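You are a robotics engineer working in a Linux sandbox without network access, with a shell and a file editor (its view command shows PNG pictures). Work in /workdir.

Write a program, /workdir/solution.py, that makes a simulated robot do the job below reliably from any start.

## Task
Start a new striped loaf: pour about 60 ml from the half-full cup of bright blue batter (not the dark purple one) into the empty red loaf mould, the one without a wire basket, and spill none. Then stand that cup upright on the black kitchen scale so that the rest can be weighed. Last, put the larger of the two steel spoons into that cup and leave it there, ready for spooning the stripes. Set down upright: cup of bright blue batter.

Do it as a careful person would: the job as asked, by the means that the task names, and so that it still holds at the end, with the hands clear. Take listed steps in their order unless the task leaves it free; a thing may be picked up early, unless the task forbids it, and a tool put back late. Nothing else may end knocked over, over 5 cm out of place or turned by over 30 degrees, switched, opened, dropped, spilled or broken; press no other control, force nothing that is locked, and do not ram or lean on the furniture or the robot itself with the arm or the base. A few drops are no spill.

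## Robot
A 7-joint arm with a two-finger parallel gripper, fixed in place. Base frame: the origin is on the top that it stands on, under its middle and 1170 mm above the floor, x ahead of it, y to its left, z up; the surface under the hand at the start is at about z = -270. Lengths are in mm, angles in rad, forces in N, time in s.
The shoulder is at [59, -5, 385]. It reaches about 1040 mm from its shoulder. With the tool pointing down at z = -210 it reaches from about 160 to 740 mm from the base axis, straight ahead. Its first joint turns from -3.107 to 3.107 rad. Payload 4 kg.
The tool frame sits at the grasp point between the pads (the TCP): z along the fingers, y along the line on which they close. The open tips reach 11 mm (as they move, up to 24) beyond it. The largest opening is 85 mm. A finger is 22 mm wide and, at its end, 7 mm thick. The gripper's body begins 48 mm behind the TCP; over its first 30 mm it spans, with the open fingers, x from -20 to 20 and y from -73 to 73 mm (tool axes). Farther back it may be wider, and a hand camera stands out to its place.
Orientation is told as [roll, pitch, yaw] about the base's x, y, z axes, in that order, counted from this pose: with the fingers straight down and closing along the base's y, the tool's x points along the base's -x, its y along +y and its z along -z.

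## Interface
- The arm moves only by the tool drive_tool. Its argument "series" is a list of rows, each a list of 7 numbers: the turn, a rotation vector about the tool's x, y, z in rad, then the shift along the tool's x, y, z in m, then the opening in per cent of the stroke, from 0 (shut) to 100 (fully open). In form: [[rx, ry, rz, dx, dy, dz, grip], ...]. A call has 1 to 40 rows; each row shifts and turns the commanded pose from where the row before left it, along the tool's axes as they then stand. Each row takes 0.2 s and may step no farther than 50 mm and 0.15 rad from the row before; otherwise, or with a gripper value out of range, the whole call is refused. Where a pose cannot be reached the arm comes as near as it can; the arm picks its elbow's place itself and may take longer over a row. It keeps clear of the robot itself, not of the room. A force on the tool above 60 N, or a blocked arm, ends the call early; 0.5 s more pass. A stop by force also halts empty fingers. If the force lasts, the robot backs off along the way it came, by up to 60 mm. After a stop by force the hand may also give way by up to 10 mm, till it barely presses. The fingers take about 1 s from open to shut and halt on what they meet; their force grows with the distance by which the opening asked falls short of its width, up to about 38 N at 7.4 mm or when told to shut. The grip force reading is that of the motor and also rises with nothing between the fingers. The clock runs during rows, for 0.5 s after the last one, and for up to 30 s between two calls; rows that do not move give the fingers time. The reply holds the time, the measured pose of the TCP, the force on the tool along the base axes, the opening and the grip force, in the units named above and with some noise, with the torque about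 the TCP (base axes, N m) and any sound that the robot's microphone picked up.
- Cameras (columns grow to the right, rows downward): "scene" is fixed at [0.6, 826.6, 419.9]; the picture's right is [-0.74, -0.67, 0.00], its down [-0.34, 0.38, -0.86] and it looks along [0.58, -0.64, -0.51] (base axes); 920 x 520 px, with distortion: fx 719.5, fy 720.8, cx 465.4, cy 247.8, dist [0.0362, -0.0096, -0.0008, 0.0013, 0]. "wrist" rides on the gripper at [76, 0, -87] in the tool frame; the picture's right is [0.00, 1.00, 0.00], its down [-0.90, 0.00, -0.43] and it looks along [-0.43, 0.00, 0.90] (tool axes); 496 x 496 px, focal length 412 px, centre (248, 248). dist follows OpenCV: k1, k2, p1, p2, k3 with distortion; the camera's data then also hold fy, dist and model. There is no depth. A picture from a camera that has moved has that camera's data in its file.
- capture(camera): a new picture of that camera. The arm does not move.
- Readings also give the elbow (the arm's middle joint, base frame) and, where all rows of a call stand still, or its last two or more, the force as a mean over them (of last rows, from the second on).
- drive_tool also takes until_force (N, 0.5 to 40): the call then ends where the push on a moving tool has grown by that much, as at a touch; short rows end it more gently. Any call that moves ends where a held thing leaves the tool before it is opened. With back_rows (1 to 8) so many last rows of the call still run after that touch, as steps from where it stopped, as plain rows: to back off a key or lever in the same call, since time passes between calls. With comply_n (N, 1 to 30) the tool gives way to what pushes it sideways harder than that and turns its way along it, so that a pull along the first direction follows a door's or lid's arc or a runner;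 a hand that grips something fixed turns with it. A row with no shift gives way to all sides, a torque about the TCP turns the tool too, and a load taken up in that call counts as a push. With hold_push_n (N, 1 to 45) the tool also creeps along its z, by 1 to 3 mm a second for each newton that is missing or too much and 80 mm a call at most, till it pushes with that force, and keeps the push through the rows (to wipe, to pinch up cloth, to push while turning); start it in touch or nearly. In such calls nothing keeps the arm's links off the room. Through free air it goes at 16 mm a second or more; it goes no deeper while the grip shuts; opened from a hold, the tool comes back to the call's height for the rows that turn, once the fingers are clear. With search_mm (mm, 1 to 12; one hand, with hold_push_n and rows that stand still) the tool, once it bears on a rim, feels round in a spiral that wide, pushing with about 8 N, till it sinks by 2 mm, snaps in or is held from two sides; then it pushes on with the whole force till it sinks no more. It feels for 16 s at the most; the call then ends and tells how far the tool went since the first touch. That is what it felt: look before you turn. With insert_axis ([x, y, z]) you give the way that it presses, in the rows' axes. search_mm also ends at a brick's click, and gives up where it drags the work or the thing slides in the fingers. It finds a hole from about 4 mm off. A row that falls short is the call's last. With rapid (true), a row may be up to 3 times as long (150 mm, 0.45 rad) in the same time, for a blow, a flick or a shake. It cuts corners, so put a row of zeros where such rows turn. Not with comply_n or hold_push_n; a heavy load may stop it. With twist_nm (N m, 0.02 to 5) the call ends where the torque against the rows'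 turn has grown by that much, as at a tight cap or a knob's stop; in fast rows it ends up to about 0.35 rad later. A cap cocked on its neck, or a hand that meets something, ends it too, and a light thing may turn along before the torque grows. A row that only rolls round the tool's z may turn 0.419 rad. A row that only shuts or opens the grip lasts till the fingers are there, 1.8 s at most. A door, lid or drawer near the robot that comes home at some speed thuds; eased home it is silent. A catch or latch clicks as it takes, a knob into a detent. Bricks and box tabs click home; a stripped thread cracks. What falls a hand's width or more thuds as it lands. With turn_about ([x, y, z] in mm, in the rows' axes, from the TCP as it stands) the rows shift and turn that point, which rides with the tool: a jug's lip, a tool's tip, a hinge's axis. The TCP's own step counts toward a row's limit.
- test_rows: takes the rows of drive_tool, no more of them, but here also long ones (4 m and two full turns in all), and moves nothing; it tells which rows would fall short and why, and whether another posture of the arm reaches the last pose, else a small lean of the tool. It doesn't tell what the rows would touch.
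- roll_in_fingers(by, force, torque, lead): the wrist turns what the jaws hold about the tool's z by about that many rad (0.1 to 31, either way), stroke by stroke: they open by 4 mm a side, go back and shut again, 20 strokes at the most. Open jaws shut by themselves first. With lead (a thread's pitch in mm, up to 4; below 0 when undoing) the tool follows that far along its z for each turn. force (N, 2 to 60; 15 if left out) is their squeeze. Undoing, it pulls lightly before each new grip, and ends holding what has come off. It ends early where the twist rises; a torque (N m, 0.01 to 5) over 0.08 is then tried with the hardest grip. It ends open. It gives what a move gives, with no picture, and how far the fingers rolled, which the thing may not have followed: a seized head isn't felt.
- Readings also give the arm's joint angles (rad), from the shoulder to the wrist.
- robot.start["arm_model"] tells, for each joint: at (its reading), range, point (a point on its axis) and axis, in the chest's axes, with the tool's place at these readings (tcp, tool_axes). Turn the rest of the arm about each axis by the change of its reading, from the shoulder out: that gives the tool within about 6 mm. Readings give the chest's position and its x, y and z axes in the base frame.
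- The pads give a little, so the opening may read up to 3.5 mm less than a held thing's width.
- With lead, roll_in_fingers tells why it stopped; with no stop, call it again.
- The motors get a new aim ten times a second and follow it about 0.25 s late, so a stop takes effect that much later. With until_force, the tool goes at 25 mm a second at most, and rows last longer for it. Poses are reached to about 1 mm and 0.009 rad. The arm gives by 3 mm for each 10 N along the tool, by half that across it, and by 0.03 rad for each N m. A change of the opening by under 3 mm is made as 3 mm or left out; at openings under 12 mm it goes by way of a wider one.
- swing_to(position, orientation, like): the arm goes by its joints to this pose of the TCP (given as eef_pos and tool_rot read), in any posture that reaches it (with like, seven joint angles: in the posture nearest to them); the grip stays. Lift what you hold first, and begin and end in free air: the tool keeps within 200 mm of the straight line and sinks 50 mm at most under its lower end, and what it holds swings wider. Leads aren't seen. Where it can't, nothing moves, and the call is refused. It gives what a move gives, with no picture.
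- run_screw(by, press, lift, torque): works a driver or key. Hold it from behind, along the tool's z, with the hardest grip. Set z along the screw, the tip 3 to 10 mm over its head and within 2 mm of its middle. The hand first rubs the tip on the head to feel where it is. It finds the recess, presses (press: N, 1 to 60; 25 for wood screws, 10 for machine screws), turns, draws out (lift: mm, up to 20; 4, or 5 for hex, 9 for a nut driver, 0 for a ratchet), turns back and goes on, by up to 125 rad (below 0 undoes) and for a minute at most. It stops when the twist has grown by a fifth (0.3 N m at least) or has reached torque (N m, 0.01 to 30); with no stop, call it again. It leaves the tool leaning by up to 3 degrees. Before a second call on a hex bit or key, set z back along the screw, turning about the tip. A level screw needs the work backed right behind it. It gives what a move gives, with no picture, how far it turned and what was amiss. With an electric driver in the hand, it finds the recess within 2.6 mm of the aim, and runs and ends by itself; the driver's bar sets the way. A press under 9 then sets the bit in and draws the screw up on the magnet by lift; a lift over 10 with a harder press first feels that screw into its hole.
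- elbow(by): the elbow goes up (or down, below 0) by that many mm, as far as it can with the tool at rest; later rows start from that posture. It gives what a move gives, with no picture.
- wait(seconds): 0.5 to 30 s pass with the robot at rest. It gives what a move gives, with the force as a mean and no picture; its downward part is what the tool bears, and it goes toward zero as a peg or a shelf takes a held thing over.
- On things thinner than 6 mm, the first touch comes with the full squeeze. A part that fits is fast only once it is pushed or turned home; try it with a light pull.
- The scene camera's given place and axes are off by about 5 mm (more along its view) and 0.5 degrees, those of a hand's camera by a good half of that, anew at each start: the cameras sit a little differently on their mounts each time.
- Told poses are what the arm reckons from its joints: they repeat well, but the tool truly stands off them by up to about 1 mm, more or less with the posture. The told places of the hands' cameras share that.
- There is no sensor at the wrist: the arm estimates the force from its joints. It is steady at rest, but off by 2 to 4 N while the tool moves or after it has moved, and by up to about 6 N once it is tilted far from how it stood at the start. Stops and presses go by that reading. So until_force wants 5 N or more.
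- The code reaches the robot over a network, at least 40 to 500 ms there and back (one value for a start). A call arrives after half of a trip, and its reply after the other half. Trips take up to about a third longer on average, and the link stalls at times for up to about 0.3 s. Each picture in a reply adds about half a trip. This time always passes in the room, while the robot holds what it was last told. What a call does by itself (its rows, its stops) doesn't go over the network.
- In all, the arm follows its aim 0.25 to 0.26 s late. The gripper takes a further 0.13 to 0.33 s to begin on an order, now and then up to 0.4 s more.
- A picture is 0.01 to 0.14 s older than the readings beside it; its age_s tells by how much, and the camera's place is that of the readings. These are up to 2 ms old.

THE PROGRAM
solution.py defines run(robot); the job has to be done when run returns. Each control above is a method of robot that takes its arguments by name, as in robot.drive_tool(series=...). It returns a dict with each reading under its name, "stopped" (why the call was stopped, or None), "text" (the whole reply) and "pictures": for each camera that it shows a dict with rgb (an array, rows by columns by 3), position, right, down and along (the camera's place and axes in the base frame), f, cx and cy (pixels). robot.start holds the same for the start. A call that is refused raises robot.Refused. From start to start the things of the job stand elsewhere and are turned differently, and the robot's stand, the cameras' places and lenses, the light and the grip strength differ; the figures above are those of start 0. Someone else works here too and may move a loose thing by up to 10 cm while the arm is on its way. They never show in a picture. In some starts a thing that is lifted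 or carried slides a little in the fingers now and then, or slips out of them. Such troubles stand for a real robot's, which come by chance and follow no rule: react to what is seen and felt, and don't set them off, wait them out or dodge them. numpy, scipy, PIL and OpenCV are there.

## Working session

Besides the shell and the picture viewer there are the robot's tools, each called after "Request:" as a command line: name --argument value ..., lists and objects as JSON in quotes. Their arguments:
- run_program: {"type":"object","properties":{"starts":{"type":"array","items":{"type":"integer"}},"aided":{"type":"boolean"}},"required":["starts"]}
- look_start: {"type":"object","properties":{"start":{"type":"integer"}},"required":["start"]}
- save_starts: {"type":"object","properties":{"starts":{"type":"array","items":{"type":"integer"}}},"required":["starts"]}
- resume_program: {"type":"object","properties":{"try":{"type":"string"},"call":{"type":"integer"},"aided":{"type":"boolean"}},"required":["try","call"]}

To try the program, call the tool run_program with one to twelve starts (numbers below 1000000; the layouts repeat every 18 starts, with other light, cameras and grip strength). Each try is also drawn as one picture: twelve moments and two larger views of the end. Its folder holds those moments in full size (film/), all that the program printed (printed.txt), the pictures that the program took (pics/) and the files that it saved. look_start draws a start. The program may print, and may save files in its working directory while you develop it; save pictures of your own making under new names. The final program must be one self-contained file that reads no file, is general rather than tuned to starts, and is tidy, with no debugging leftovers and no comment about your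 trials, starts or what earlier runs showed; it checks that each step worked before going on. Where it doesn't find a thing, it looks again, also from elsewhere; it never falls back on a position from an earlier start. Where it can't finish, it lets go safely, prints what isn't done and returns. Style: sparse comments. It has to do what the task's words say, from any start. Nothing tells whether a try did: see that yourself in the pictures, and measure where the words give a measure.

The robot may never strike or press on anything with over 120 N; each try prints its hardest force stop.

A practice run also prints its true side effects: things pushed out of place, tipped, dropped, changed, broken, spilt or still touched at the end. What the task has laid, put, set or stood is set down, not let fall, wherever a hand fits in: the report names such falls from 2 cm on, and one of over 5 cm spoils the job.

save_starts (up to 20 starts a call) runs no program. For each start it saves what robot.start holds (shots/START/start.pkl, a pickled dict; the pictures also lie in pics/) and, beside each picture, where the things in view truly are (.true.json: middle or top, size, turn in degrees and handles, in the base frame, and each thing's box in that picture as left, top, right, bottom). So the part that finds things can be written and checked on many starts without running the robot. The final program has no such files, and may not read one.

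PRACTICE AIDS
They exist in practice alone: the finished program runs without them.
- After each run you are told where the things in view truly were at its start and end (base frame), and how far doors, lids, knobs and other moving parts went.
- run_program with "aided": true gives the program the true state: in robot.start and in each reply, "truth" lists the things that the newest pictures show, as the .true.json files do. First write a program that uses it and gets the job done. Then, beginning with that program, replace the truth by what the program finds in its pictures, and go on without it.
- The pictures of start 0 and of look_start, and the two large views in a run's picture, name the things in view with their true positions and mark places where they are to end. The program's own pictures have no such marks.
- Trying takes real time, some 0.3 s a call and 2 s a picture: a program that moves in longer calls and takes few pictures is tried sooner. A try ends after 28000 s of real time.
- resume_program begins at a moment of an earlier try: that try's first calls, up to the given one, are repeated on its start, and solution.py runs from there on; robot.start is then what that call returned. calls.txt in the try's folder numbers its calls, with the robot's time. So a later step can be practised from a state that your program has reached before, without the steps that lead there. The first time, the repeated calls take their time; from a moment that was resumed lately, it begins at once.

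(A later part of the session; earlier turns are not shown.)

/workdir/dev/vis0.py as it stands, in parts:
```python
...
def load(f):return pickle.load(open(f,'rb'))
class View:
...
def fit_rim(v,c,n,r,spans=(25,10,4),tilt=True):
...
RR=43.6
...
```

View /workdir/dev/v.png

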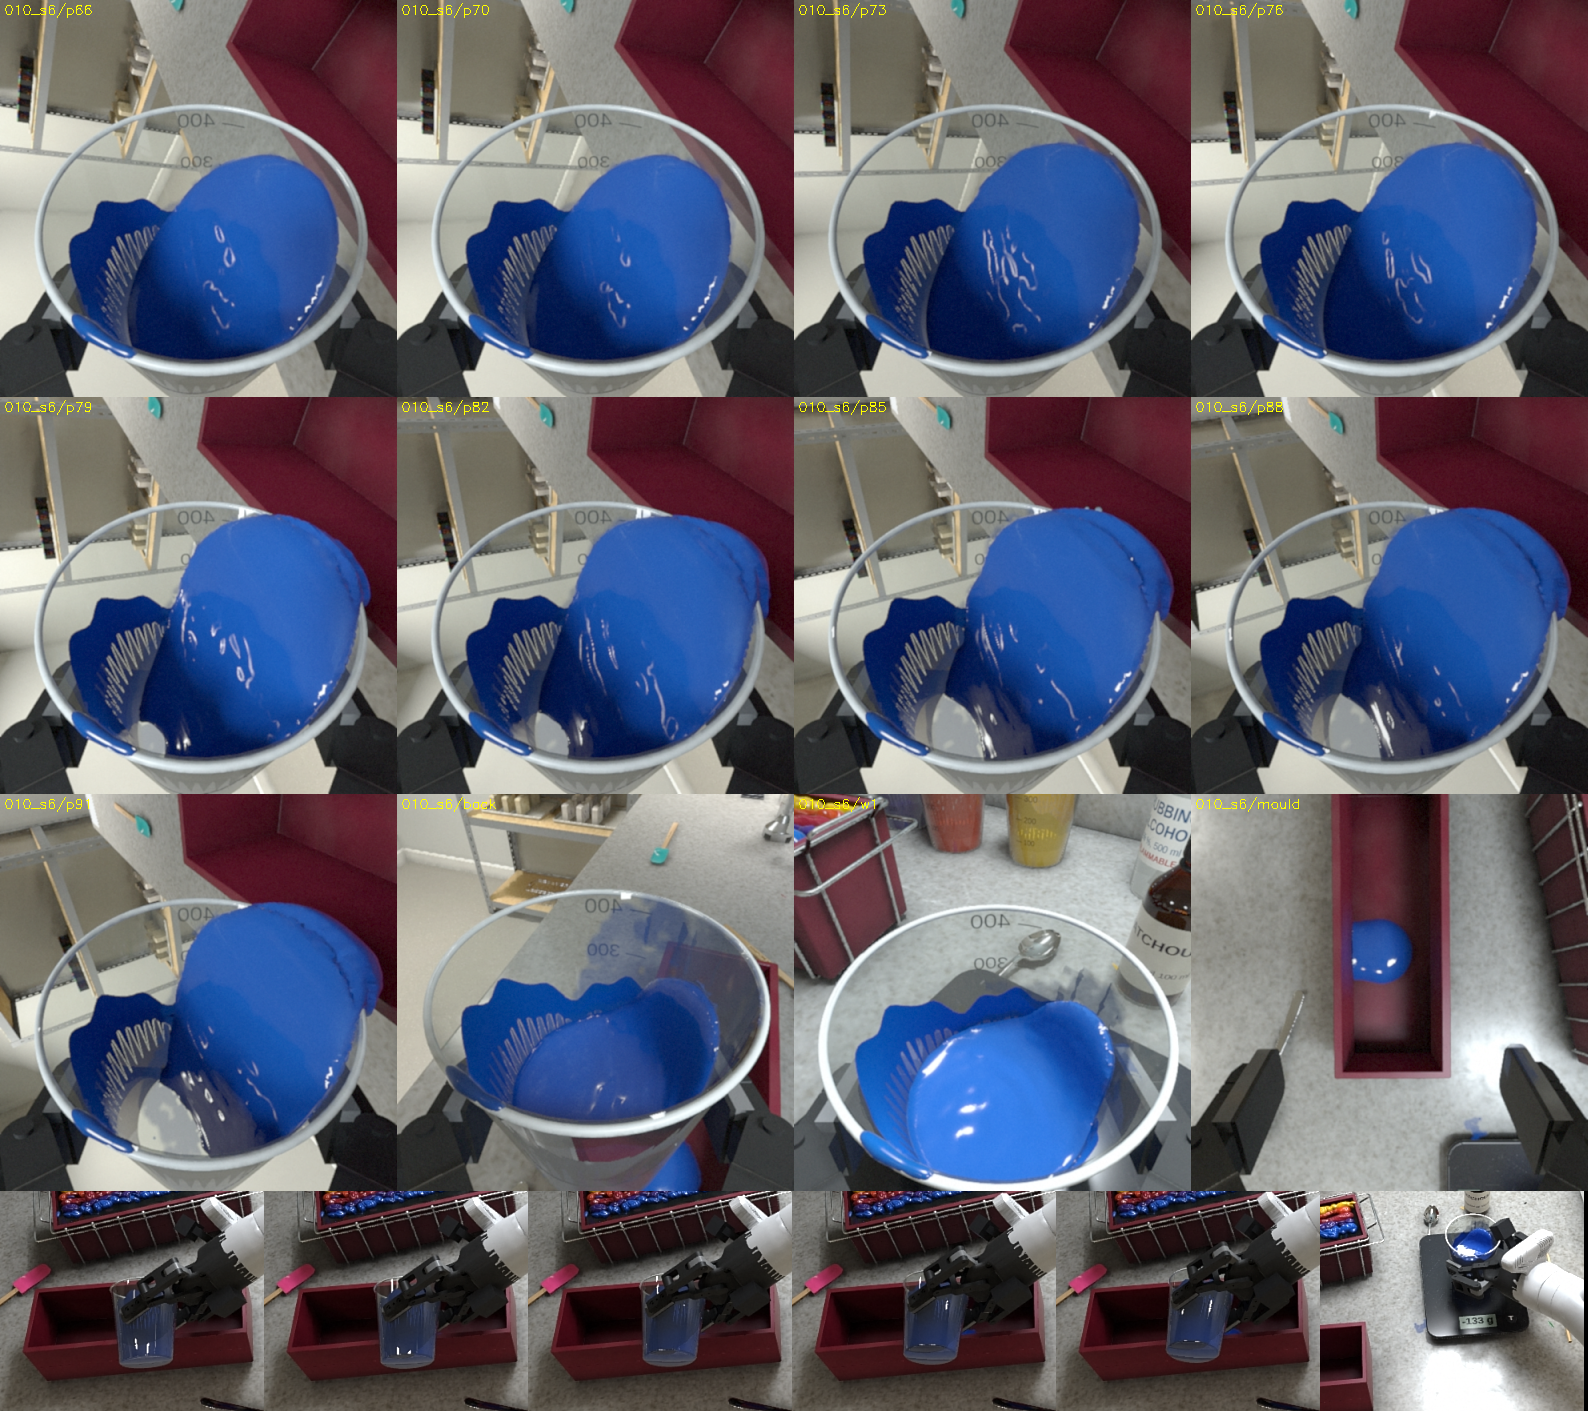

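```bash
cd /workdir; d=runs/010_start6; cat > dev/g3.py <<'E'
import sys;sys.path.insert(0,'dev')
from vis0 import *
for f in sys.argv[2:]:
    d=load(f'{sys.argv[1]}/{f}.pkl');v=View(d['pic'])
    a=np.radians(22);R=d['R'];up=R@[np.cos(a),0,-np.sin(a)];fw=R@[np.sin(a),0,np.cos(a)]
    best=None
    for b in (0,-.15,-.3,.15):
        u2=up*np.cos(b)+fw*np.sin(b)
        x=fit_rim(v,d['p']+u2*38+fw*8,u2,RR)
        if best is None or x[3]>best[3]:best=x
    c,n,pts,q=best
    B=np.array([fw,R[:,1],up])
    print(f,B@(c-d['p']),B@n*57.3,'tilt',np.degrees(np.arccos(n[2])).round(1),round(q,2),d['gap'])
E
python3 dev/g3.py $d p66 p76 p82 p91 back back2 w1; python3 - <<E
import cv2,pickle,numpy as np
L=lambda n:pickle.load(open(f'$d/{n}.pkl','rb'))['pic']['rgb'][:,:,::-1]
a=cv2.resize(L('w1s')[200:330,400:560],None,fx=3.8,fy=3.8,interpolation=cv2.INTER_CUBIC)[:490]
b=cv2.resize(L('mould')[100:496,130:440],None,fx=1.24,fy=1.24,interpolation=cv2.INTER_CUBIC)[:490]
cv2.imwrite('dev/v.png',np.hstack([a,b,L('back2')[:490]]))
E
```

```text
p66 [ 9.22  0.28 36.05] [-1.88  0.53 57.27] tilt 66.1 0.82 76.9
p76 [ 9.35  0.21 35.83] [-2.33  0.13 57.25] tilt 75.4 0.7 76.9
p82 [ 9.02  0.52 35.45] [-2.71 -0.54 57.23] tilt 80.3 0.57 76.9
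p91 [ 8.71  0.25 36.01] [-2.28 -0.76 57.25] tilt 89.0 0.49 76.9
back [11.06 -1.71 42.32] [ 2.64 -2.43 57.19] tilt 3.8 0.66 74.8
back2 [12.89 -0.34 41.88] [ 2.22 -1.18 57.24] tilt 2.6 0.86 74.8
w1 [ 4.39  2.11 38.09] [-0.88 -0.41 57.29] tilt 1.2 0.87 84.8
```

View /workdir/dev/v.png

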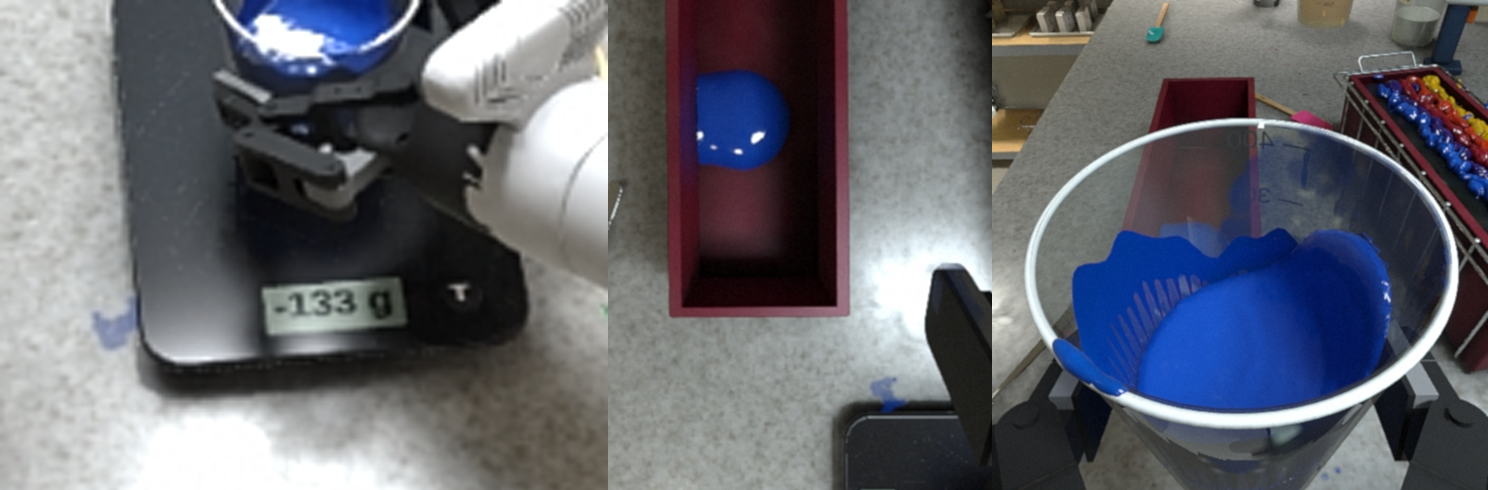

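```bash
cd /workdir
mkdir -p src; cat > src/a_kin.py <<'E'
"""Pour 60 ml of blue batter into the empty mould, stand the cup on the scale, put the large spoon in it."""
import cv2
import numpy as np
from scipy.ndimage import map_coordinates
from scipy.optimize import least_squares, minimize
from scipy.spatial.transform import Rotation

rad = np.radians
UP = np.array([0.0, 0.0, 1.0])
TOOL_DOWN = np.diag([-1.0, 1.0, -1.0])
COUNTER = -270.0


class Trouble(Exception):
    """A step that cannot be completed."""


def unit(v):
    return v / np.linalg.norm(v, axis=-1, keepdims=True)


def turn(vector):
    return Rotation.from_rotvec(vector).as_matrix()


def turn_between(a, b):
    return Rotation.from_matrix(b @ a.T).as_rotvec()


def heading(azimuth):
    return np.array([np.cos(azimuth), np.sin(azimuth), 0.0])


def wrap(angle):
    return (angle + np.pi) % (2 * np.pi) - np.pi


def aim(azimuth, dip, roll=0.0):
    """Tool axes with the fingers dipping below the heading and, unrolled, the camera on top."""
    z = np.cos(dip) * heading(azimuth) - np.sin(dip) * UP
    x = np.sin(dip) * heading(azimuth) + np.cos(dip) * UP
    return np.column_stack([x, np.cross(z, x), z]) @ turn([0, 0, roll])


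def line(start, goal, speed, spin):
    """Poses 0.2 s apart on a straight line, eased at both ends."""
    shift, twist = goal[0] - start[0], turn_between(start[1], goal[1])
    count = int(np.ceil(7.5 * max(np.linalg.norm(shift) / speed, np.linalg.norm(twist) / spin, 0.1)))
    u = np.arange(1, count + 1) / count
    return [(start[0] + k * shift, turn(k * twist) @ start[1]) for k in u * u * (3 - 2 * u)]


class Kinematics:
    def __init__(self, start):
        model = start["arm_model"]
        chest, origin = np.array(start["chest axes"]).T, np.array(start["chest position"])
        self.at = np.array(model["at"])
        self.low, self.high = np.array(model["range"]).T
        self.points = np.array(model["point"]) @ chest.T + origin
        self.axes = unit(np.array(model["axis"]) @ chest.T)
        self.tcp = chest @ model["tcp"] + origin
        self.tool = Rotation.from_matrix(chest @ np.array(model["tool_axes"]).T).as_matrix()
        tcp, tool, points, axes = self.forward(np.zeros(7))
        self.shoulder = np.array([*points[0, :2], points[1, 2]])
        self.upper, self.fore, self.hand = np.diff([points[1, 2], points[3, 2], points[5, 2], tcp[2]])
        self.wrist_signs = np.sign(np.diag(axes[4:] @ tool[:, [2, 1, 2]]))

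    def forward(self, q):
        """TCP, tool axes, and a point on and the direction of each joint's axis."""
        R, shift = np.eye(3), np.zeros(3)
        points, axes = np.zeros((7, 3)), np.zeros((7, 3))
        for i, step in enumerate(turn(self.axes * (q - self.at)[:, None])):
            points[i], axes[i] = R @ self.points[i] + shift, R @ self.axes[i]
            R = R @ step
            shift = points[i] - R @ self.points[i]
        return R @ self.tcp + shift, R @ self.tool, points, axes

    def solve(self, p, R, q):
        """The joint angles nearest to q that reach the pose, or None."""
        low, high = self.low + 0.04, self.high - 0.04
        for _ in range(25):
            tcp, tool, points, axes = self.forward(q)
            error = np.r_[(p - tcp) / 400, turn_between(tool, R)]
            if np.abs(error).max() < 1e-3:
                return q
            J = np.vstack([np.cross(axes, tcp - points).T / 400, axes.T])
            for _ in range(2):
                step = J.T @ np.linalg.solve(J @ J.T + 5e-4 * np.eye(6), error)
                J[:, ((q <= low) & (step < 0)) | ((q >= high) & (step > 0))] = 0
            q = np.clip(q + step * min(1, 0.3 / (np.abs(step).max() + 1e-9)), low, high)
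        return None

    def postures(self, p, R, swivel):
        """Both wrist solutions with the elbow swung out of the vertical plane by the swivel angle."""
        reach = p - self.hand * R[:, 2] - self.shoulder
        span, way = np.linalg.norm(reach), unit(reach)
        if span > self.upper + self.fore - 1:
            return []
        along = (span ** 2 + self.upper ** 2 - self.fore ** 2) / (2 * span)
        out = turn(-swivel * way) @ unit(UP - way * way[2])
        elbow = along * way + np.sqrt(max(self.upper ** 2 - along ** 2, 0)) * out
        q = np.zeros(7)
        q[:2] = np.arctan2(elbow[1], elbow[0]), np.arccos(elbow[2] / self.upper)
        fore = (turn(q[0] * UP) @ turn([0, q[1], 0])).T @ unit(reach - elbow)
        q[2:4] = -np.arctan2(fore[1], fore[0]), np.arccos(fore[2])
        rest = self.forward(q)[1].T @ R
        first, bend, last = np.arctan2(rest[1, 2], rest[0, 2]), np.arccos(np.clip(rest[2, 2], -1, 1)), \
            np.arctan2(rest[2, 1], -rest[2, 0])
        found = []
        for wrist in ((first, bend, last), (first + np.pi, -bend, last + np.pi)):
            guess = np.r_[q[:4], wrap(np.array(wrist)) * self.wrist_signs]
            if self.margin(guess) > 0:
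                found.append(self.solve(p, R, guess))
        return [q for q in found if q is not None]

    def margin(self, q):
        return np.minimum(q - self.low, self.high - q).min()
E
cat > dev/k6.py <<'E'
import pickle,time
exec(open('src/a_kin.py').read())
np.set_printoptions(precision=2,suppress=True,linewidth=150)
K=Kinematics(pickle.load(open('shots/4/start.pkl','rb')))
print(K.shoulder,K.upper,K.fore,K.hand,K.wrist_signs)
for p,az,dip in [((400,380,50),0,55),((340,270,50),-20,55),((600,430,40),0,55),((450,380,-215),-20,22),((420,182,-195),-55,22)]:
  for sw in (0,.3,.6):
    t=time.time()
    for q in K.postures(np.array(p,float),aim(rad(az),rad(dip)),sw):print(p,sw,q,K.forward(q)[2][[3,5]].round().ravel(),round(time.time()-t,4))
E
python3 dev/k6.py
```

```text
[ 59.9   -0.02 384.9 ] 420.7514714493316 314.30674947561545 309.50037784657206 [-1. -1. -1.]
(400, 380, 50) 0 [ 1.17  1.    0.    1.95 -1.44 -0.56  0.33] [205. 323. 612. 222. 380. 303.] 0.0011
(400, 380, 50) 0 [ 1.17  1.    0.    1.95  1.7   0.56 -2.81] [205. 323. 612. 223. 380. 304.] 0.0013
(400, 380, 50) 0.3 [ 1.41  1.03  0.35  1.96 -1.49 -0.28  0.26] [125. 355. 601. 222. 380. 303.] 0.0008
(400, 380, 50) 0.3 [ 1.41  1.03  0.35  1.96  1.65  0.28 -2.87] [124. 355. 601. 223. 380. 304.] 0.001
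(400, 380, 50) 0.6 [ 1.62  1.12  0.66  1.97 -0.8  -0.01 -0.53] [ 49. 380. 566. 222. 380. 303.] 0.0008
(400, 380, 50) 0.6 [1.62 1.12 0.66 1.97 2.34 0.01 2.61] [ 49. 380. 565. 222. 380. 303.] 0.0009
(340, 270, 50) 0 [ 1.24  0.98  0.    2.16 -1.58 -0.61 -0.01] [179. 330. 618. 173. 331. 303.] 0.0005
(340, 270, 50) 0.3 [ 1.5   1.01  0.35  2.17 -1.69 -0.32  0.04] [ 92. 356. 606. 173. 331. 303.] 0.0005
(340, 270, 50) 0.6 [ 1.72  1.11  0.66  2.18 -2.73 -0.05  1.03] [ 11. 375. 569. 173. 331. 303.] 0.0007
(340, 270, 50) 0.6 [ 1.72  1.11  0.66  2.18  0.41  0.05 -2.11] [ 11. 375. 569. 173. 331. 304.] 0.0009
(600, 430, 40) 0 [ 0.87  1.16  0.    1.39 -1.91 -0.48  1.18] [313. 291. 553. 422. 430. 293.] 0.0008
(600, 430, 40) 0 [ 0.87  1.16 -0.    1.38  1.23  0.48 -1.96] [313. 291. 553. 423. 430. 294.] 0.0009
(600, 430, 40) 0.3 [ 1.05  1.18  0.32  1.39 -2.41 -0.3   1.5 ] [260. 334. 545. 422. 430. 293.] 0.0007
(600, 430, 40) 0.3 [ 1.04  1.18  0.32  1.39  0.73  0.3  -1.64] [261. 333. 545. 423. 430. 294.] 0.0009
(600, 430, 40) 0.6 [ 1.2   1.24  0.63  1.4   2.89 -0.25  2.3 ] [210. 370. 517. 422. 430. 293.] 0.0007
(600, 430, 40) 0.6 [ 1.2   1.24  0.63  1.4  -0.25  0.25 -0.84] [210. 370. 517. 423. 430. 294.] 0.0009
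(450, 380, -215) 0 [ 1.32  2.05  0.    0.7  -1.81 -1.25  0.41] [157. 361. 192. 180. 478. -99.] 0.0007
(450, 380, -215) 0 [ 1.32  2.05  0.    0.7   1.33  1.25 -2.73] [157. 361. 192. 180. 478. -99.] 0.0009
(450, 380, -215) 0.3 [ 1.42  2.05  0.24  0.71 -2.11 -1.14  0.46] [120. 367. 189. 180. 478. -99.] 0.0008
(450, 380, -215) 0.3 [ 1.42  2.05  0.24  0.71  1.03  1.14 -2.68] [120. 367. 189. 180. 478. -99.] 0.0009
(450, 380, -215) 0.6 [ 1.52  2.08  0.48  0.72 -2.42 -1.05  0.54] [ 84. 366. 178. 180. 478. -99.] 0.0007
(450, 380, -215) 0.6 [ 1.52  2.08  0.48  0.72  0.72  1.05 -2.6 ] [ 85. 366. 179. 180. 478. -99.] 0.0009
(420, 182, -195) 0 [ 1.13  1.95  0.    0.96 -2.16 -1.31  0.2 ] [231. 351. 227. 255. 417. -79.] 0.0007
(420, 182, -195) 0 [ 1.13  1.95  0.    0.96  0.99  1.31 -2.94] [231. 351. 227. 256. 417. -79.] 0.0009
(420, 182, -195) 0.3 [ 1.26  1.96  0.23  0.97 -2.45 -1.19  0.31] [184. 368. 223. 255. 417. -79.] 0.0007
(420, 182, -195) 0.3 [ 1.26  1.96  0.23  0.97  0.69  1.19 -2.83] [185. 368. 223. 256. 417. -79.] 0.0009
(420, 182, -195) 0.6 [ 1.38  2.    0.45  0.97 -2.76 -1.11  0.47] [137. 374. 209. 255. 417. -79.] 0.0008
(420, 182, -195) 0.6 [ 1.38  1.99  0.45  0.97  0.38  1.11 -2.68] [137. 374. 209. 256. 417. -79.] 0.0009
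```

```bash
cd /workdir; cat > src/b_arm.py <<'E'


LAMP = np.array([[225.0, -200.0, 575.0], [500.0, 240.0, 1500.0]])


class Arm:
    def __init__(self, robot):
        self.robot = robot
        self.kin = Kinematics(robot.start)
        self.opening = 85.0
        self.read(robot.start)

    def read(self, reply):
        self.p = np.array(reply["eef_pos"], float)
        self.R = Rotation.from_euler("xyz", reply["tool_rot"]).as_matrix() @ TOOL_DOWN
        self.q = np.array(reply["joint angles"], float)
        self.gap, self.squeeze = reply["finger_gap"], reply["grasp_force"]
        self.force, self.stopped = np.array(reply["wrist_force"], float), reply["stopped"]

    def rows(self, poses):
        p, R, series = self.p, self.R, []
        for p_next, R_next in poses:
            step = np.r_[R.T @ turn_between(R, R_next), R.T @ (p_next - p) / 1000, self.opening / 0.85]
            series.append(np.minimum(step, 100).tolist())
            p, R = p_next, R_next
        return series

    def follow(self, poses, **stops):
        """Drive through the poses; False if the arm was stopped on the way."""
        for first in range(0, len(poses), 40):
            self.read(self.robot.drive_tool(series=self.rows(poses[first:first + 40]), **stops))
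            if self.stopped:
                return False
        return True

    def move(self, p, R=None, speed=150, spin=0.5, **stops):
        goal = (np.array(p, float), self.R if R is None else R)
        return self.follow(line((self.p, self.R), goal, speed, spin), **stops)

    def jaws(self, opening, rows=2):
        self.opening = float(np.clip(opening, 0, 85))
        self.follow([(self.p, self.R)] * rows)

    def wait(self, seconds):
        self.read(self.robot.wait(seconds=seconds))

    def look(self, camera="wrist"):
        return View(self.robot.capture(camera=camera)["pictures"][camera])

    def headroom(self, q):
        """Distance of the arm's links from the lamp over the counter."""
        joints = self.kin.forward(q)[2]
        links = np.vstack([np.linspace(joints[1], joints[3], 6), np.linspace(joints[3], joints[5], 5)])
        return np.linalg.norm(links - np.clip(links, *LAMP), axis=1).min()

    def postures(self, p, R):
        """Postures that reach the pose, the most comfortable first."""
        found = [(q, swivel) for swivel in (0.0, 0.25, -0.25, 0.5, 0.8, -0.5) for q in self.kin.postures(p, R, swivel)]
        found = [(q, swivel) for q, swivel in found if abs(q[5]) < 1.85 and self.headroom(q) > 90]
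        found.sort(key=lambda f: abs(f[1]) + 3 * max(0.4 - self.kin.margin(f[0]), 0) + 2 * max(0.3 - abs(f[0][5]), 0)
                   + 0.1 * np.abs(f[0] - self.q).sum())
        return [q for q, _ in found]

    def swing(self, q, splits=3):
        """Go by the joints to a posture, in halves if the whole swing is refused."""
        p, R = self.kin.forward(q)[:2]
        angles = Rotation.from_matrix(R @ TOOL_DOWN).as_euler("xyz")
        try:
            self.read(self.robot.swing_to(position=p.tolist(), orientation=angles.tolist(), like=q.tolist()))
        except self.robot.Refused:
            if not splits:
                raise Trouble("the arm finds no way to its next posture")
            self.swing((self.q + q) / 2, splits - 1)
            self.swing(q, splits - 1)
        if self.stopped:
            raise Trouble(f"the arm was stopped: {self.stopped}")

    def unfold(self, goal):
        """Reach the first posture from any start, turning a reversed shoulder with the upper arm upright."""
        if self.q[1] < 0:
            reverse = np.array([np.pi, 0, np.pi, 0, 0, 0, 0])
            outward = np.r_[1.6, 1.2, 0.4, 1.2, self.q[4:]]
            upright = np.r_[1.6, 0.06, 0.4, 1.7, self.q[4:]]
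            flip = np.array([1, -1, 1, 1, 1, 1, 1])
            for q in (outward * flip - reverse, upright * flip - reverse, upright, outward):
                self.swing(q)
        self.swing(goal)
E
cat > dev/k7.py <<'E'
import pickle,json
exec(open('src/a_kin.py').read());exec(open('src/b_arm.py').read())
np.set_printoptions(precision=2,suppress=True,linewidth=150)
class R_:pass
for s in range(18):
    r=R_();r.start=pickle.load(open(f'shots/{s}/start.pkl','rb'));a=Arm(r)
    t={x['name']:x for x in json.load(open(f'shots/{s}/pics/000_scene.true.json'))['things']}
    off=np.array(t['kitchen scale pan']['top'])-[420,182,-251]
    g=a.postures(np.array([610,500,20.]),aim(rad(-15),rad(55)))
    g=[q for q in g if q[5]<0][0]
    if s==0:print(g,a.kin.forward(g)[2][3])
    keep=LAMP.copy();LAMP[:]=np.array([[278,-195,578],[498,188,610]])+off
    path=[a.q.copy()]
    def sw(q,splits=0):path.append(q);a.q=q
    a.swing=sw;a.unfold(g)
    Q=np.vstack([np.linspace(path[i],path[i+1],30) for i in range(len(path)-1)])
    h=[a.headroom(q) for q in Q];T=np.array([a.kin.forward(q)[0] for q in Q])
    print(s,round(h[0]),round(min(h)),'tcp min',T.min(0).round(),'max',T.max(0).round())
    LAMP[:]=keep
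E
python3 dev/k7.py
```

```text
[ 0.96  1.38  0.    0.83 -2.35 -0.87  1.41] [300.08 336.53 462.9 ]
0 85 85 tcp min [610.  40.  20.] max [788. 608. 194.]
1 96 40 tcp min [162. 388.  20.] max [620. 688. 156.]
2 78 78 tcp min [610. 100.  20.] max [869. 527. 191.]
3 67 67 tcp min [505. 132.  20.] max [727. 500. 120.]
4 63 63 tcp min [-89.  96.  20.] max [612. 829. 634.]
5 86 86 tcp min [471. 162.  20.] max [703. 500. 120.]
6 157 129 tcp min [155. 500.  20.] max [621. 774. 154.]
7 97 89 tcp min [244. 500.  20.] max [632. 779. 184.]
8 77 77 tcp min [610. 179.  20.] max [762. 639. 184.]
9 84 84 tcp min [397. 274.  20.] max [654. 542. 123.]
10 48 44 tcp min [335. 315.  20.] max [657. 585. 141.]
11 82 82 tcp min [298. 199.  20.] max [632. 503. 124.]
12 38 38 tcp min [358. 289.  20.] max [665. 559. 141.]
13 47 47 tcp min [-11.  71.  20.] max [611. 823. 664.]
14 94 94 tcp min [610.  88.  20.] max [773. 621. 179.]
15 62 62 tcp min [422. 242.  20.] max [748. 650. 329.]
16 94 94 tcp min [610.  21.  20.] max [894. 504. 167.]
17 66 66 tcp min [-11. 136.  20.] max [611. 823. 663.]
```

```bash
cd /workdir; python3 - <<'E'
s=open('src/b_arm.py').read()
a=s.index('    def unfold')
s=s[:a]+'''    def unfold(self, goal):
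        """Reach the first posture: a high elbow leaves the lamp sideways, a reversed shoulder turns upright."""
        outward = np.r_[1.65, 1.15, 0.4, 1.3, self.q[4:]]
        upright = np.r_[1.65, 0.06, 0.4, 1.7, self.q[4:]]
        if self.q[1] < 0:
            for q in (outward, upright):
                self.swing(np.r_[q[0] - np.pi, -q[1], q[2] - np.pi, q[3:]])
            self.swing(upright)
        if self.q[1] < 1.2:
            self.swing(outward)
        self.swing(goal)
'''
open('src/b_arm.py','w').write(s)
E
python3 dev/k7.py
cat > dev/log.py <<'E'


import pickle as _pk
np.set_printoptions(precision=2,suppress=True,linewidth=170)
_N=[0];_TRUTH=[None]
_look=Arm.look
def _look2(self,camera='wrist'):
    r=self.robot.capture(camera=camera);pic=r['pictures'][camera]
    import sys
    name=f'{_N[0]:02d}_{sys._getframe(1).f_code.co_name}_{camera[0]}';_N[0]+=1
    _pk.dump(dict(pic=pic,p=self.p,R=self.R,truth=r.get('truth'),gap=self.gap),open(name+'.pkl','wb'))
    _TRUTH[0]=r.get('truth')
    return View(pic)
Arm.look=_look2
_read=Arm.read
def _read2(self,r):
    _read(self,r);self.reply=r
    extra=[l for l in r.get('text','').split('\n') if any(w in l for w in('sound','leant','short','heard','thud'))]
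    open('moves.txt','a').write(f"{r['clock']} {self.p} q{self.q} F{self.force} gap {self.gap} {self.squeeze} {self.stopped} {extra}\n")
Arm.read=_read2
E
cat > dev/e7.py <<'E'
class View:
    def __init__(s,p):pass
def run(robot):
    a=Arm(robot)
    for k,(p,az,dip) in enumerate([((610,500,20),-15,55),((410,480,30),-10,55),((370,250,30),-30,55),((600,330,20),0,55)]):
        q=[q for q in a.postures(np.array(p,float),aim(rad(az),rad(dip))) if q[5]<0][0]
        a.swing(q) if k else a.unfold(q)
        a.look()
    a.look('scene')
    print(a.reply['clock'])
E
cat src/a_kin.py src/b_arm.py dev/log.py dev/e7.py > solution.py
```

```text
[ 0.96  1.38  0.    0.83 -2.35 -0.87  1.41] [300.08 336.53 462.9 ]
0 85 85 tcp min [610.  40.  20.] max [788. 608. 194.]
1 96 96 tcp min [162. 388.  20.] max [624. 797. 140.]
2 78 78 tcp min [610. 100.  20.] max [869. 527. 191.]
3 67 67 tcp min [-26. 132.  20.] max [611. 812. 120.]
4 63 63 tcp min [-112.   96.   20.] max [610. 820. 634.]
5 86 86 tcp min [-29. 162.  20.] max [610. 813. 120.]
6 157 155 tcp min [161. 500.  20.] max [623. 793. 120.]
7 97 97 tcp min [206. 500.  15.] max [620. 792. 155.]
8 77 77 tcp min [610. 179.  20.] max [762. 639. 184.]
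9 84 84 tcp min [  7. 274.  20.] max [611. 807. 123.]
10 48 48 tcp min [246. 315.  20.] max [623. 797. 123.]
11 82 82 tcp min [ 17. 199.  20.] max [610. 808. 124.]
12 38 38 tcp min [235. 289.  20.] max [621. 797. 121.]
13 47 47 tcp min [-38.  71.  20.] max [610. 812. 664.]
14 94 94 tcp min [610.  88.  20.] max [773. 621. 179.]
15 62 62 tcp min [ 63. 242.  20.] max [669. 901. 309.]
16 94 94 tcp min [610.  21.  20.] max [894. 504. 167.]
17 66 66 tcp min [-38. 136.  20.] max [610. 812. 663.]
```

Request:
run_program --starts '[4,12,15,0]' --aided true

```text
start 4: the program crashed; ended at 6 s after 6 calls; force stops 0; side effects: none; picture: runs/011_start4/film.png
truly, at the start (base frame, mm): cup of blue batter middle [481.0, 382.0, -220.0], turned -28.0 degrees; empty loaf mould middle [723.0, 317.0, -222.0], turned 8.0 degrees; kitchen scale pan top [420.0, 182.0, -251.0], turned 180.0 degrees; spoon middle [589.0, 546.0, -261.0], turned -13.0 degrees; lid middle [390.0, 20.0, -161.0], turned 170.0 degrees; alcohol spray trigger middle [454.0, -150.0, -90.0], turned to -0.0 degrees (shut 0.0, open 20.0); bottle of patchouli oil middle [390.0, 20.0, -213.0], turned 170.0 degrees; alcohol spray middle [428.0, -135.0, -158.0], turned 150.0 degrees; teaspoon middle [485.0, 79.0, -263.0], turned -99.0 degrees; rainbow soap loaf middle [750.0, 134.0, -218.0]; wire basket middle [752.0, 135.0, -213.0], turned -169.0 degrees; loaf mould middle [750.0, 135.0, -217.0], turned -169.0 degrees; cup of yellow batter middle [570.0, -125.0, -220.0], turned -175.0 degrees
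truly, at the end (base frame, mm): cup of blue batter middle [481.0, 382.0, -220.0], turned -28.0 degrees; empty loaf mould middle [723.0, 317.0, -222.0], turned 8.0 degrees; kitchen scale pan top [420.0, 182.0, -251.0], turned 180.0 degrees; spoon middle [589.0, 546.0, -261.0], turned -13.0 degrees
truly, parts that move: alcohol spray trigger turns from 0 (shut) to 20 (open) degrees: -0 at the start, -0 to -0 on the way, -0 at the end
call
           ~~~~~~~~~~~~^^
Refused: it found no way there; nothing moved

During handling of the above exception, another exception occurred:

Traceback (most recent call last):
  File "solution.py", line 186, in swing
    self.read(self.robot.swing_to(position=p.tolist(), orientation=angles.tolist(), like=q.tolist()))
              ~~~~~~~~~~~~~~~~~~~^^^^^^^^^^^^^^^^^^^^^^^^^^^^^^^^^^^^^^^^^^^^^^^^^^^^^^^^^^^^^^^^^^^
Refused: it found no way there; nothing moved

During handling of the above exception, another exception occurred:

Traceback (most recent call last):
  File "solution.py", line 186, in swing
    self.read(self.robot.swing_to(position=p.tolist(), orientation=angles.tolist(), like=q.tolist()))
              ~~~~~~~~~~~~~~~~~~~^^^^^^^^^^^^^^^^^^^^^^^^^^^^^^^^^^^^^^^^^^^^^^^^^^^^^^^^^^^^^^^^^^^
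Refused: it found no way there; nothing moved

During handling of the above exception, another exception occurred:

Traceback (most recent call last):
  File "solution.py", line 232, in run
    a.swing(q) if k else a.unfold(q)
                         ~~~~~~~~^^^
  File "solution.py", line 201, in unfold
    self.swing(np.r_[q[0] - np.pi, -q[1], q[2] - np.pi, q[3:]])
    ~~~~~~~~~~^^^^^^^^^^^^^^^^^^^^^^^^^^^^^^^^^^^^^^^^^^^^^^^^^
  File "solution.py", line 191, in swing
    self.swing(q, splits - 1)
    ~~~~~~~~~~^^^^^^^^^^^^^^^
  File "solution.py", line 190, in swing
    self.swing((self.q + q) / 2, splits - 1)
    ~~~~~~~~~~^^^^^^^^^^^^^^^^^^^^^^^^^^^^^^
  File "solution.py", line 190, in swing
    self.swing((self.q + q) / 2, splits - 1)
    ~~~~~~~~~~^^^^^^^^^^^^^^^^^^^^^^^^^^^^^^
  File "solution.py", line 189, in swing
    raise Trouble("the arm finds no way to its next posture")
<run_path>.Trouble: the arm finds no way to its next posture

start 12: the program ran to its end; ended at 27 s after 10 calls; force stops 0; side effects: none; picture: runs/011_start12/film.png
truly, at the start (base frame, mm): cup of blue batter middle [387.0, 384.0, -220.0], turned -157.0 degrees; empty loaf mould middle [723.0, 378.0, -222.0], turned -17.0 degrees; kitchen scale pan top [420.0, 182.0, -251.0], turned 180.0 degrees; spoon middle [541.0, 535.0, -261.0], turned -2.0 degrees; kitchen scale tare button middle [365.0, 286.0, -251.0], slid to -0.0 (shut 0.0, open 2.0); lid middle [390.0, 20.0, -161.0], turned 170.0 degrees; empty mixing cup middle [175.0, 280.0, -220.0], turned 180.0 degrees; kitchen scale middle [420.0, 200.0, -260.0], turned 180.0 degrees; swirl stick middle [275.0, 220.0, -267.0], turned -89.0 degrees; bottle of patchouli oil middle [390.0, 20.0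, -213.0], turned 170.0 degrees; microwave door middle [16.0, 142.0, -129.0], turned to 0.0 degrees (shut 0.0, open 100.0)
truly, at the end (base frame, mm): cup of blue batter middle [387.0, 384.0, -220.0], turned -157.0 degrees; empty loaf mould middle [723.0, 378.0, -222.0], turned -17.0 degrees; kitchen scale pan top [420.0, 182.0, -251.0], turned 180.0 degrees; spoon middle [541.0, 535.0, -261.0], turned -2.0 degrees; wire basket middle [752.0, 135.0, -213.0], turned -169.0 degrees; rainbow soap loaf middle [750.0, 134.0, -218.0]; loaf mould middle [750.0, 135.0, -217.0], turned -169.0 degrees; kitchen scale middle [420.0, 200.0, -260.0], turned 180.0 degrees; kitchen scale tare button middle [365.0, 286.0, -251.0], slid to -0.0 (shut 0.0, open 2.0); teaspoon middle [485.0, 79.0, -263.0], turned -99.0 degrees; lid middle [390.0, 20.0, -161.0], turned 170.0 degrees; swirl stick middle [275.0, 220.0, -267.0], turned -89.0 degrees; bottle of patchouli oil middle [390.0, 20.0, -213.0], turned 170.0 degrees
truly, parts that move: kitchen scale tare button slides from 0 (shut) to 2 (open) mm: -0 at the start, -0 to -0 on the way, -0 at the end; microwave door turns from 0 (shut) to 100 (open) degrees: 0 at the start, 0 to 0 on the way, 0 at the end; alcohol spray trigger turns from 0 (shut) to 20 (open) degrees: -0 at the start, -0 to -0 on the way, -0 at the end
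26.7

start 15: the program ran to its end; ended at 37 s after 10 calls; force stops 0; side effects: none; picture: runs/011_start15/film.png
truly, at the start (base frame, mm): cup of blue batter middle [500.0, 370.0, -220.0], turned 180.0 degrees; empty loaf mould middle [717.0, 359.0, -222.0], turned 178.0 degrees; kitchen scale pan top [420.0, 182.0, -251.0], turned 180.0 degrees; spoon middle [530.0, 564.0, -261.0], turned -23.0 degrees; lid middle [390.0, 20.0, -161.0], turned 170.0 degrees; kitchen scale tare button middle [365.0, 286.0, -251.0], slid to -0.0 (shut 0.0, open 2.0); kitchen scale middle [420.0, 200.0, -260.0], turned 180.0 degrees; bottle of patchouli oil middle [390.0, 20.0, -213.0], turned 170.0 degrees; swirl stick middle [275.0, 220.0, -267.0], turned -89.0 degrees; empty mixing cup middle [175.0, 280.0, -220.0], turned 180.0 degrees; teaspoon middle [485.0, 80.0, -263.0], turned -99.0 degrees; alcohol spray trigger middle [454.0, -150.0, -90.0], turned to -0.0 degrees (shut 0.0, open 20.0)
truly, at the end (base frame, mm): cup of blue batter middle [500.0, 370.0, -220.0], turned 180.0 degrees; empty loaf mould middle [717.0, 359.0, -222.0], turned 178.0 degrees; kitchen scale pan top [420.0, 182.0, -251.0], turned 180.0 degrees; spoon middle [530.0, 564.0, -261.0], turned -23.0 degrees; wire basket middle [752.0, 136.0, -213.0], turned -169.0 degrees; rainbow soap loaf middle [750.0, 135.0, -218.0]; loaf mould middle [750.0, 135.0, -217.0], turned -169.0 degrees; kitchen scale middle [420.0, 200.0, -260.0], turned 180.0 degrees; kitchen scale tare button middle [365.0, 286.0, -251.0], slid to -0.0 (shut 0.0, open 2.0); teaspoon middle [485.0, 80.0, -263.0], turned -99.0 degrees; lid middle [390.0, 20.0, -161.0], turned 170.0 degrees; swirl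 stick middle [275.0, 220.0, -267.0], turned -89.0 degrees; bottle of patchouli oil middle [390.0, 20.0, -213.0], turned 170.0 degrees
truly, parts that move: kitchen scale tare button slides from 0 (shut) to 2 (open) mm: -0 at the start, -0 to -0 on the way, -0 at the end; alcohol spray trigger turns from 0 (shut) to 20 (open) degrees: -0 at the start, -0 to -0 on the way, -0 at the end; microwave door turns from 0 (shut) to 100 (open) degrees: 0 at the start, 0 to 0 on the way, 0 at the end
36.0

start 0: the program crashed; ended at 5 s after 1 calls; force stops 0; side effects: none; picture: runs/011_start0/film.png
truly, at the start (base frame, mm): cup of blue batter middle [441.0, 386.0, -220.0], turned -55.0 degrees; empty loaf mould middle [711.0, 326.0, -222.0], turned 172.0 degrees; kitchen scale pan top [420.0, 182.0, -251.0], turned 180.0 degrees; spoon middle [688.0, 529.0, -261.0], turned -154.0 degrees; rainbow soap loaf middle [750.0, 134.0, -218.0]; wire basket middle [752.0, 135.0, -213.0], turned -169.0 degrees; loaf mould middle [750.0, 135.0, -217.0], turned -169.0 degrees; cup of green batter middle [880.0, 10.0, -220.0], turned 180.0 degrees; cup of purple batter middle [780.0, -115.0, -220.0], turned -165.0 degrees; cup of orange batter middle [675.0, -100.0, -220.0], turned 170.0 degrees; alcohol spray trigger middle [454.0, -150.0, -90.0], turned to -0.0 degrees (shut 0.0, open 20.0); cup of yellow batter middle [570.0, -125.0, -220.0], turned -175.0 degrees
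truly, at the end (base frame, mm): cup of blue batter middle [441.0, 386.0, -220.0], turned -55.0 degrees; empty loaf mould middle [711.0, 326.0, -222.0], turned 172.0 degrees; kitchen scale pan top [420.0, 182.0, -251.0], turned 180.0 degrees; spoon middle [688.0, 529.0, -261.0], turned -154.0 degrees; kitchen scale tare button middle [365.0, 286.0, -251.0], slid to -0.0 (shut 0.0, open 2.0); wire basket middle [752.0, 135.0, -213.0], turned -169.0 degrees; rainbow soap loaf middle [750.0, 134.0, -218.0]; loaf mould middle [750.0, 135.0, -217.0], turned -169.0 degrees; kitchen scale middle [420.0, 200.0, -260.0], turned 180.0 degrees
truly, parts that move: alcohol spray trigger turns from 0 (shut) to 20 (open) degrees: -0 at the start, -0 to -0 on the way, -0 at the end; kitchen scale tare button slides from 0 (shut) to 2 (open) mm: -0 at the start, -0 to -0 on the way, -0 at the end
Traceback (most recent call last):
  File "solution.py", line 232, in run
    a.swing(q) if k else a.unfold(q)
                         ~~~~~~~~^^^
  File "solution.py", line 205, in unfold
    self.swing(goal)
    ~~~~~~~~~~^^^^^^
  File "solution.py", line 193, in swing
    raise Trouble(f"the arm was stopped: {self.stopped}")
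<run_path>.Trouble: the arm was stopped: the arm was blocked (forearm on something outside); the commanded pose is now the measured one
```

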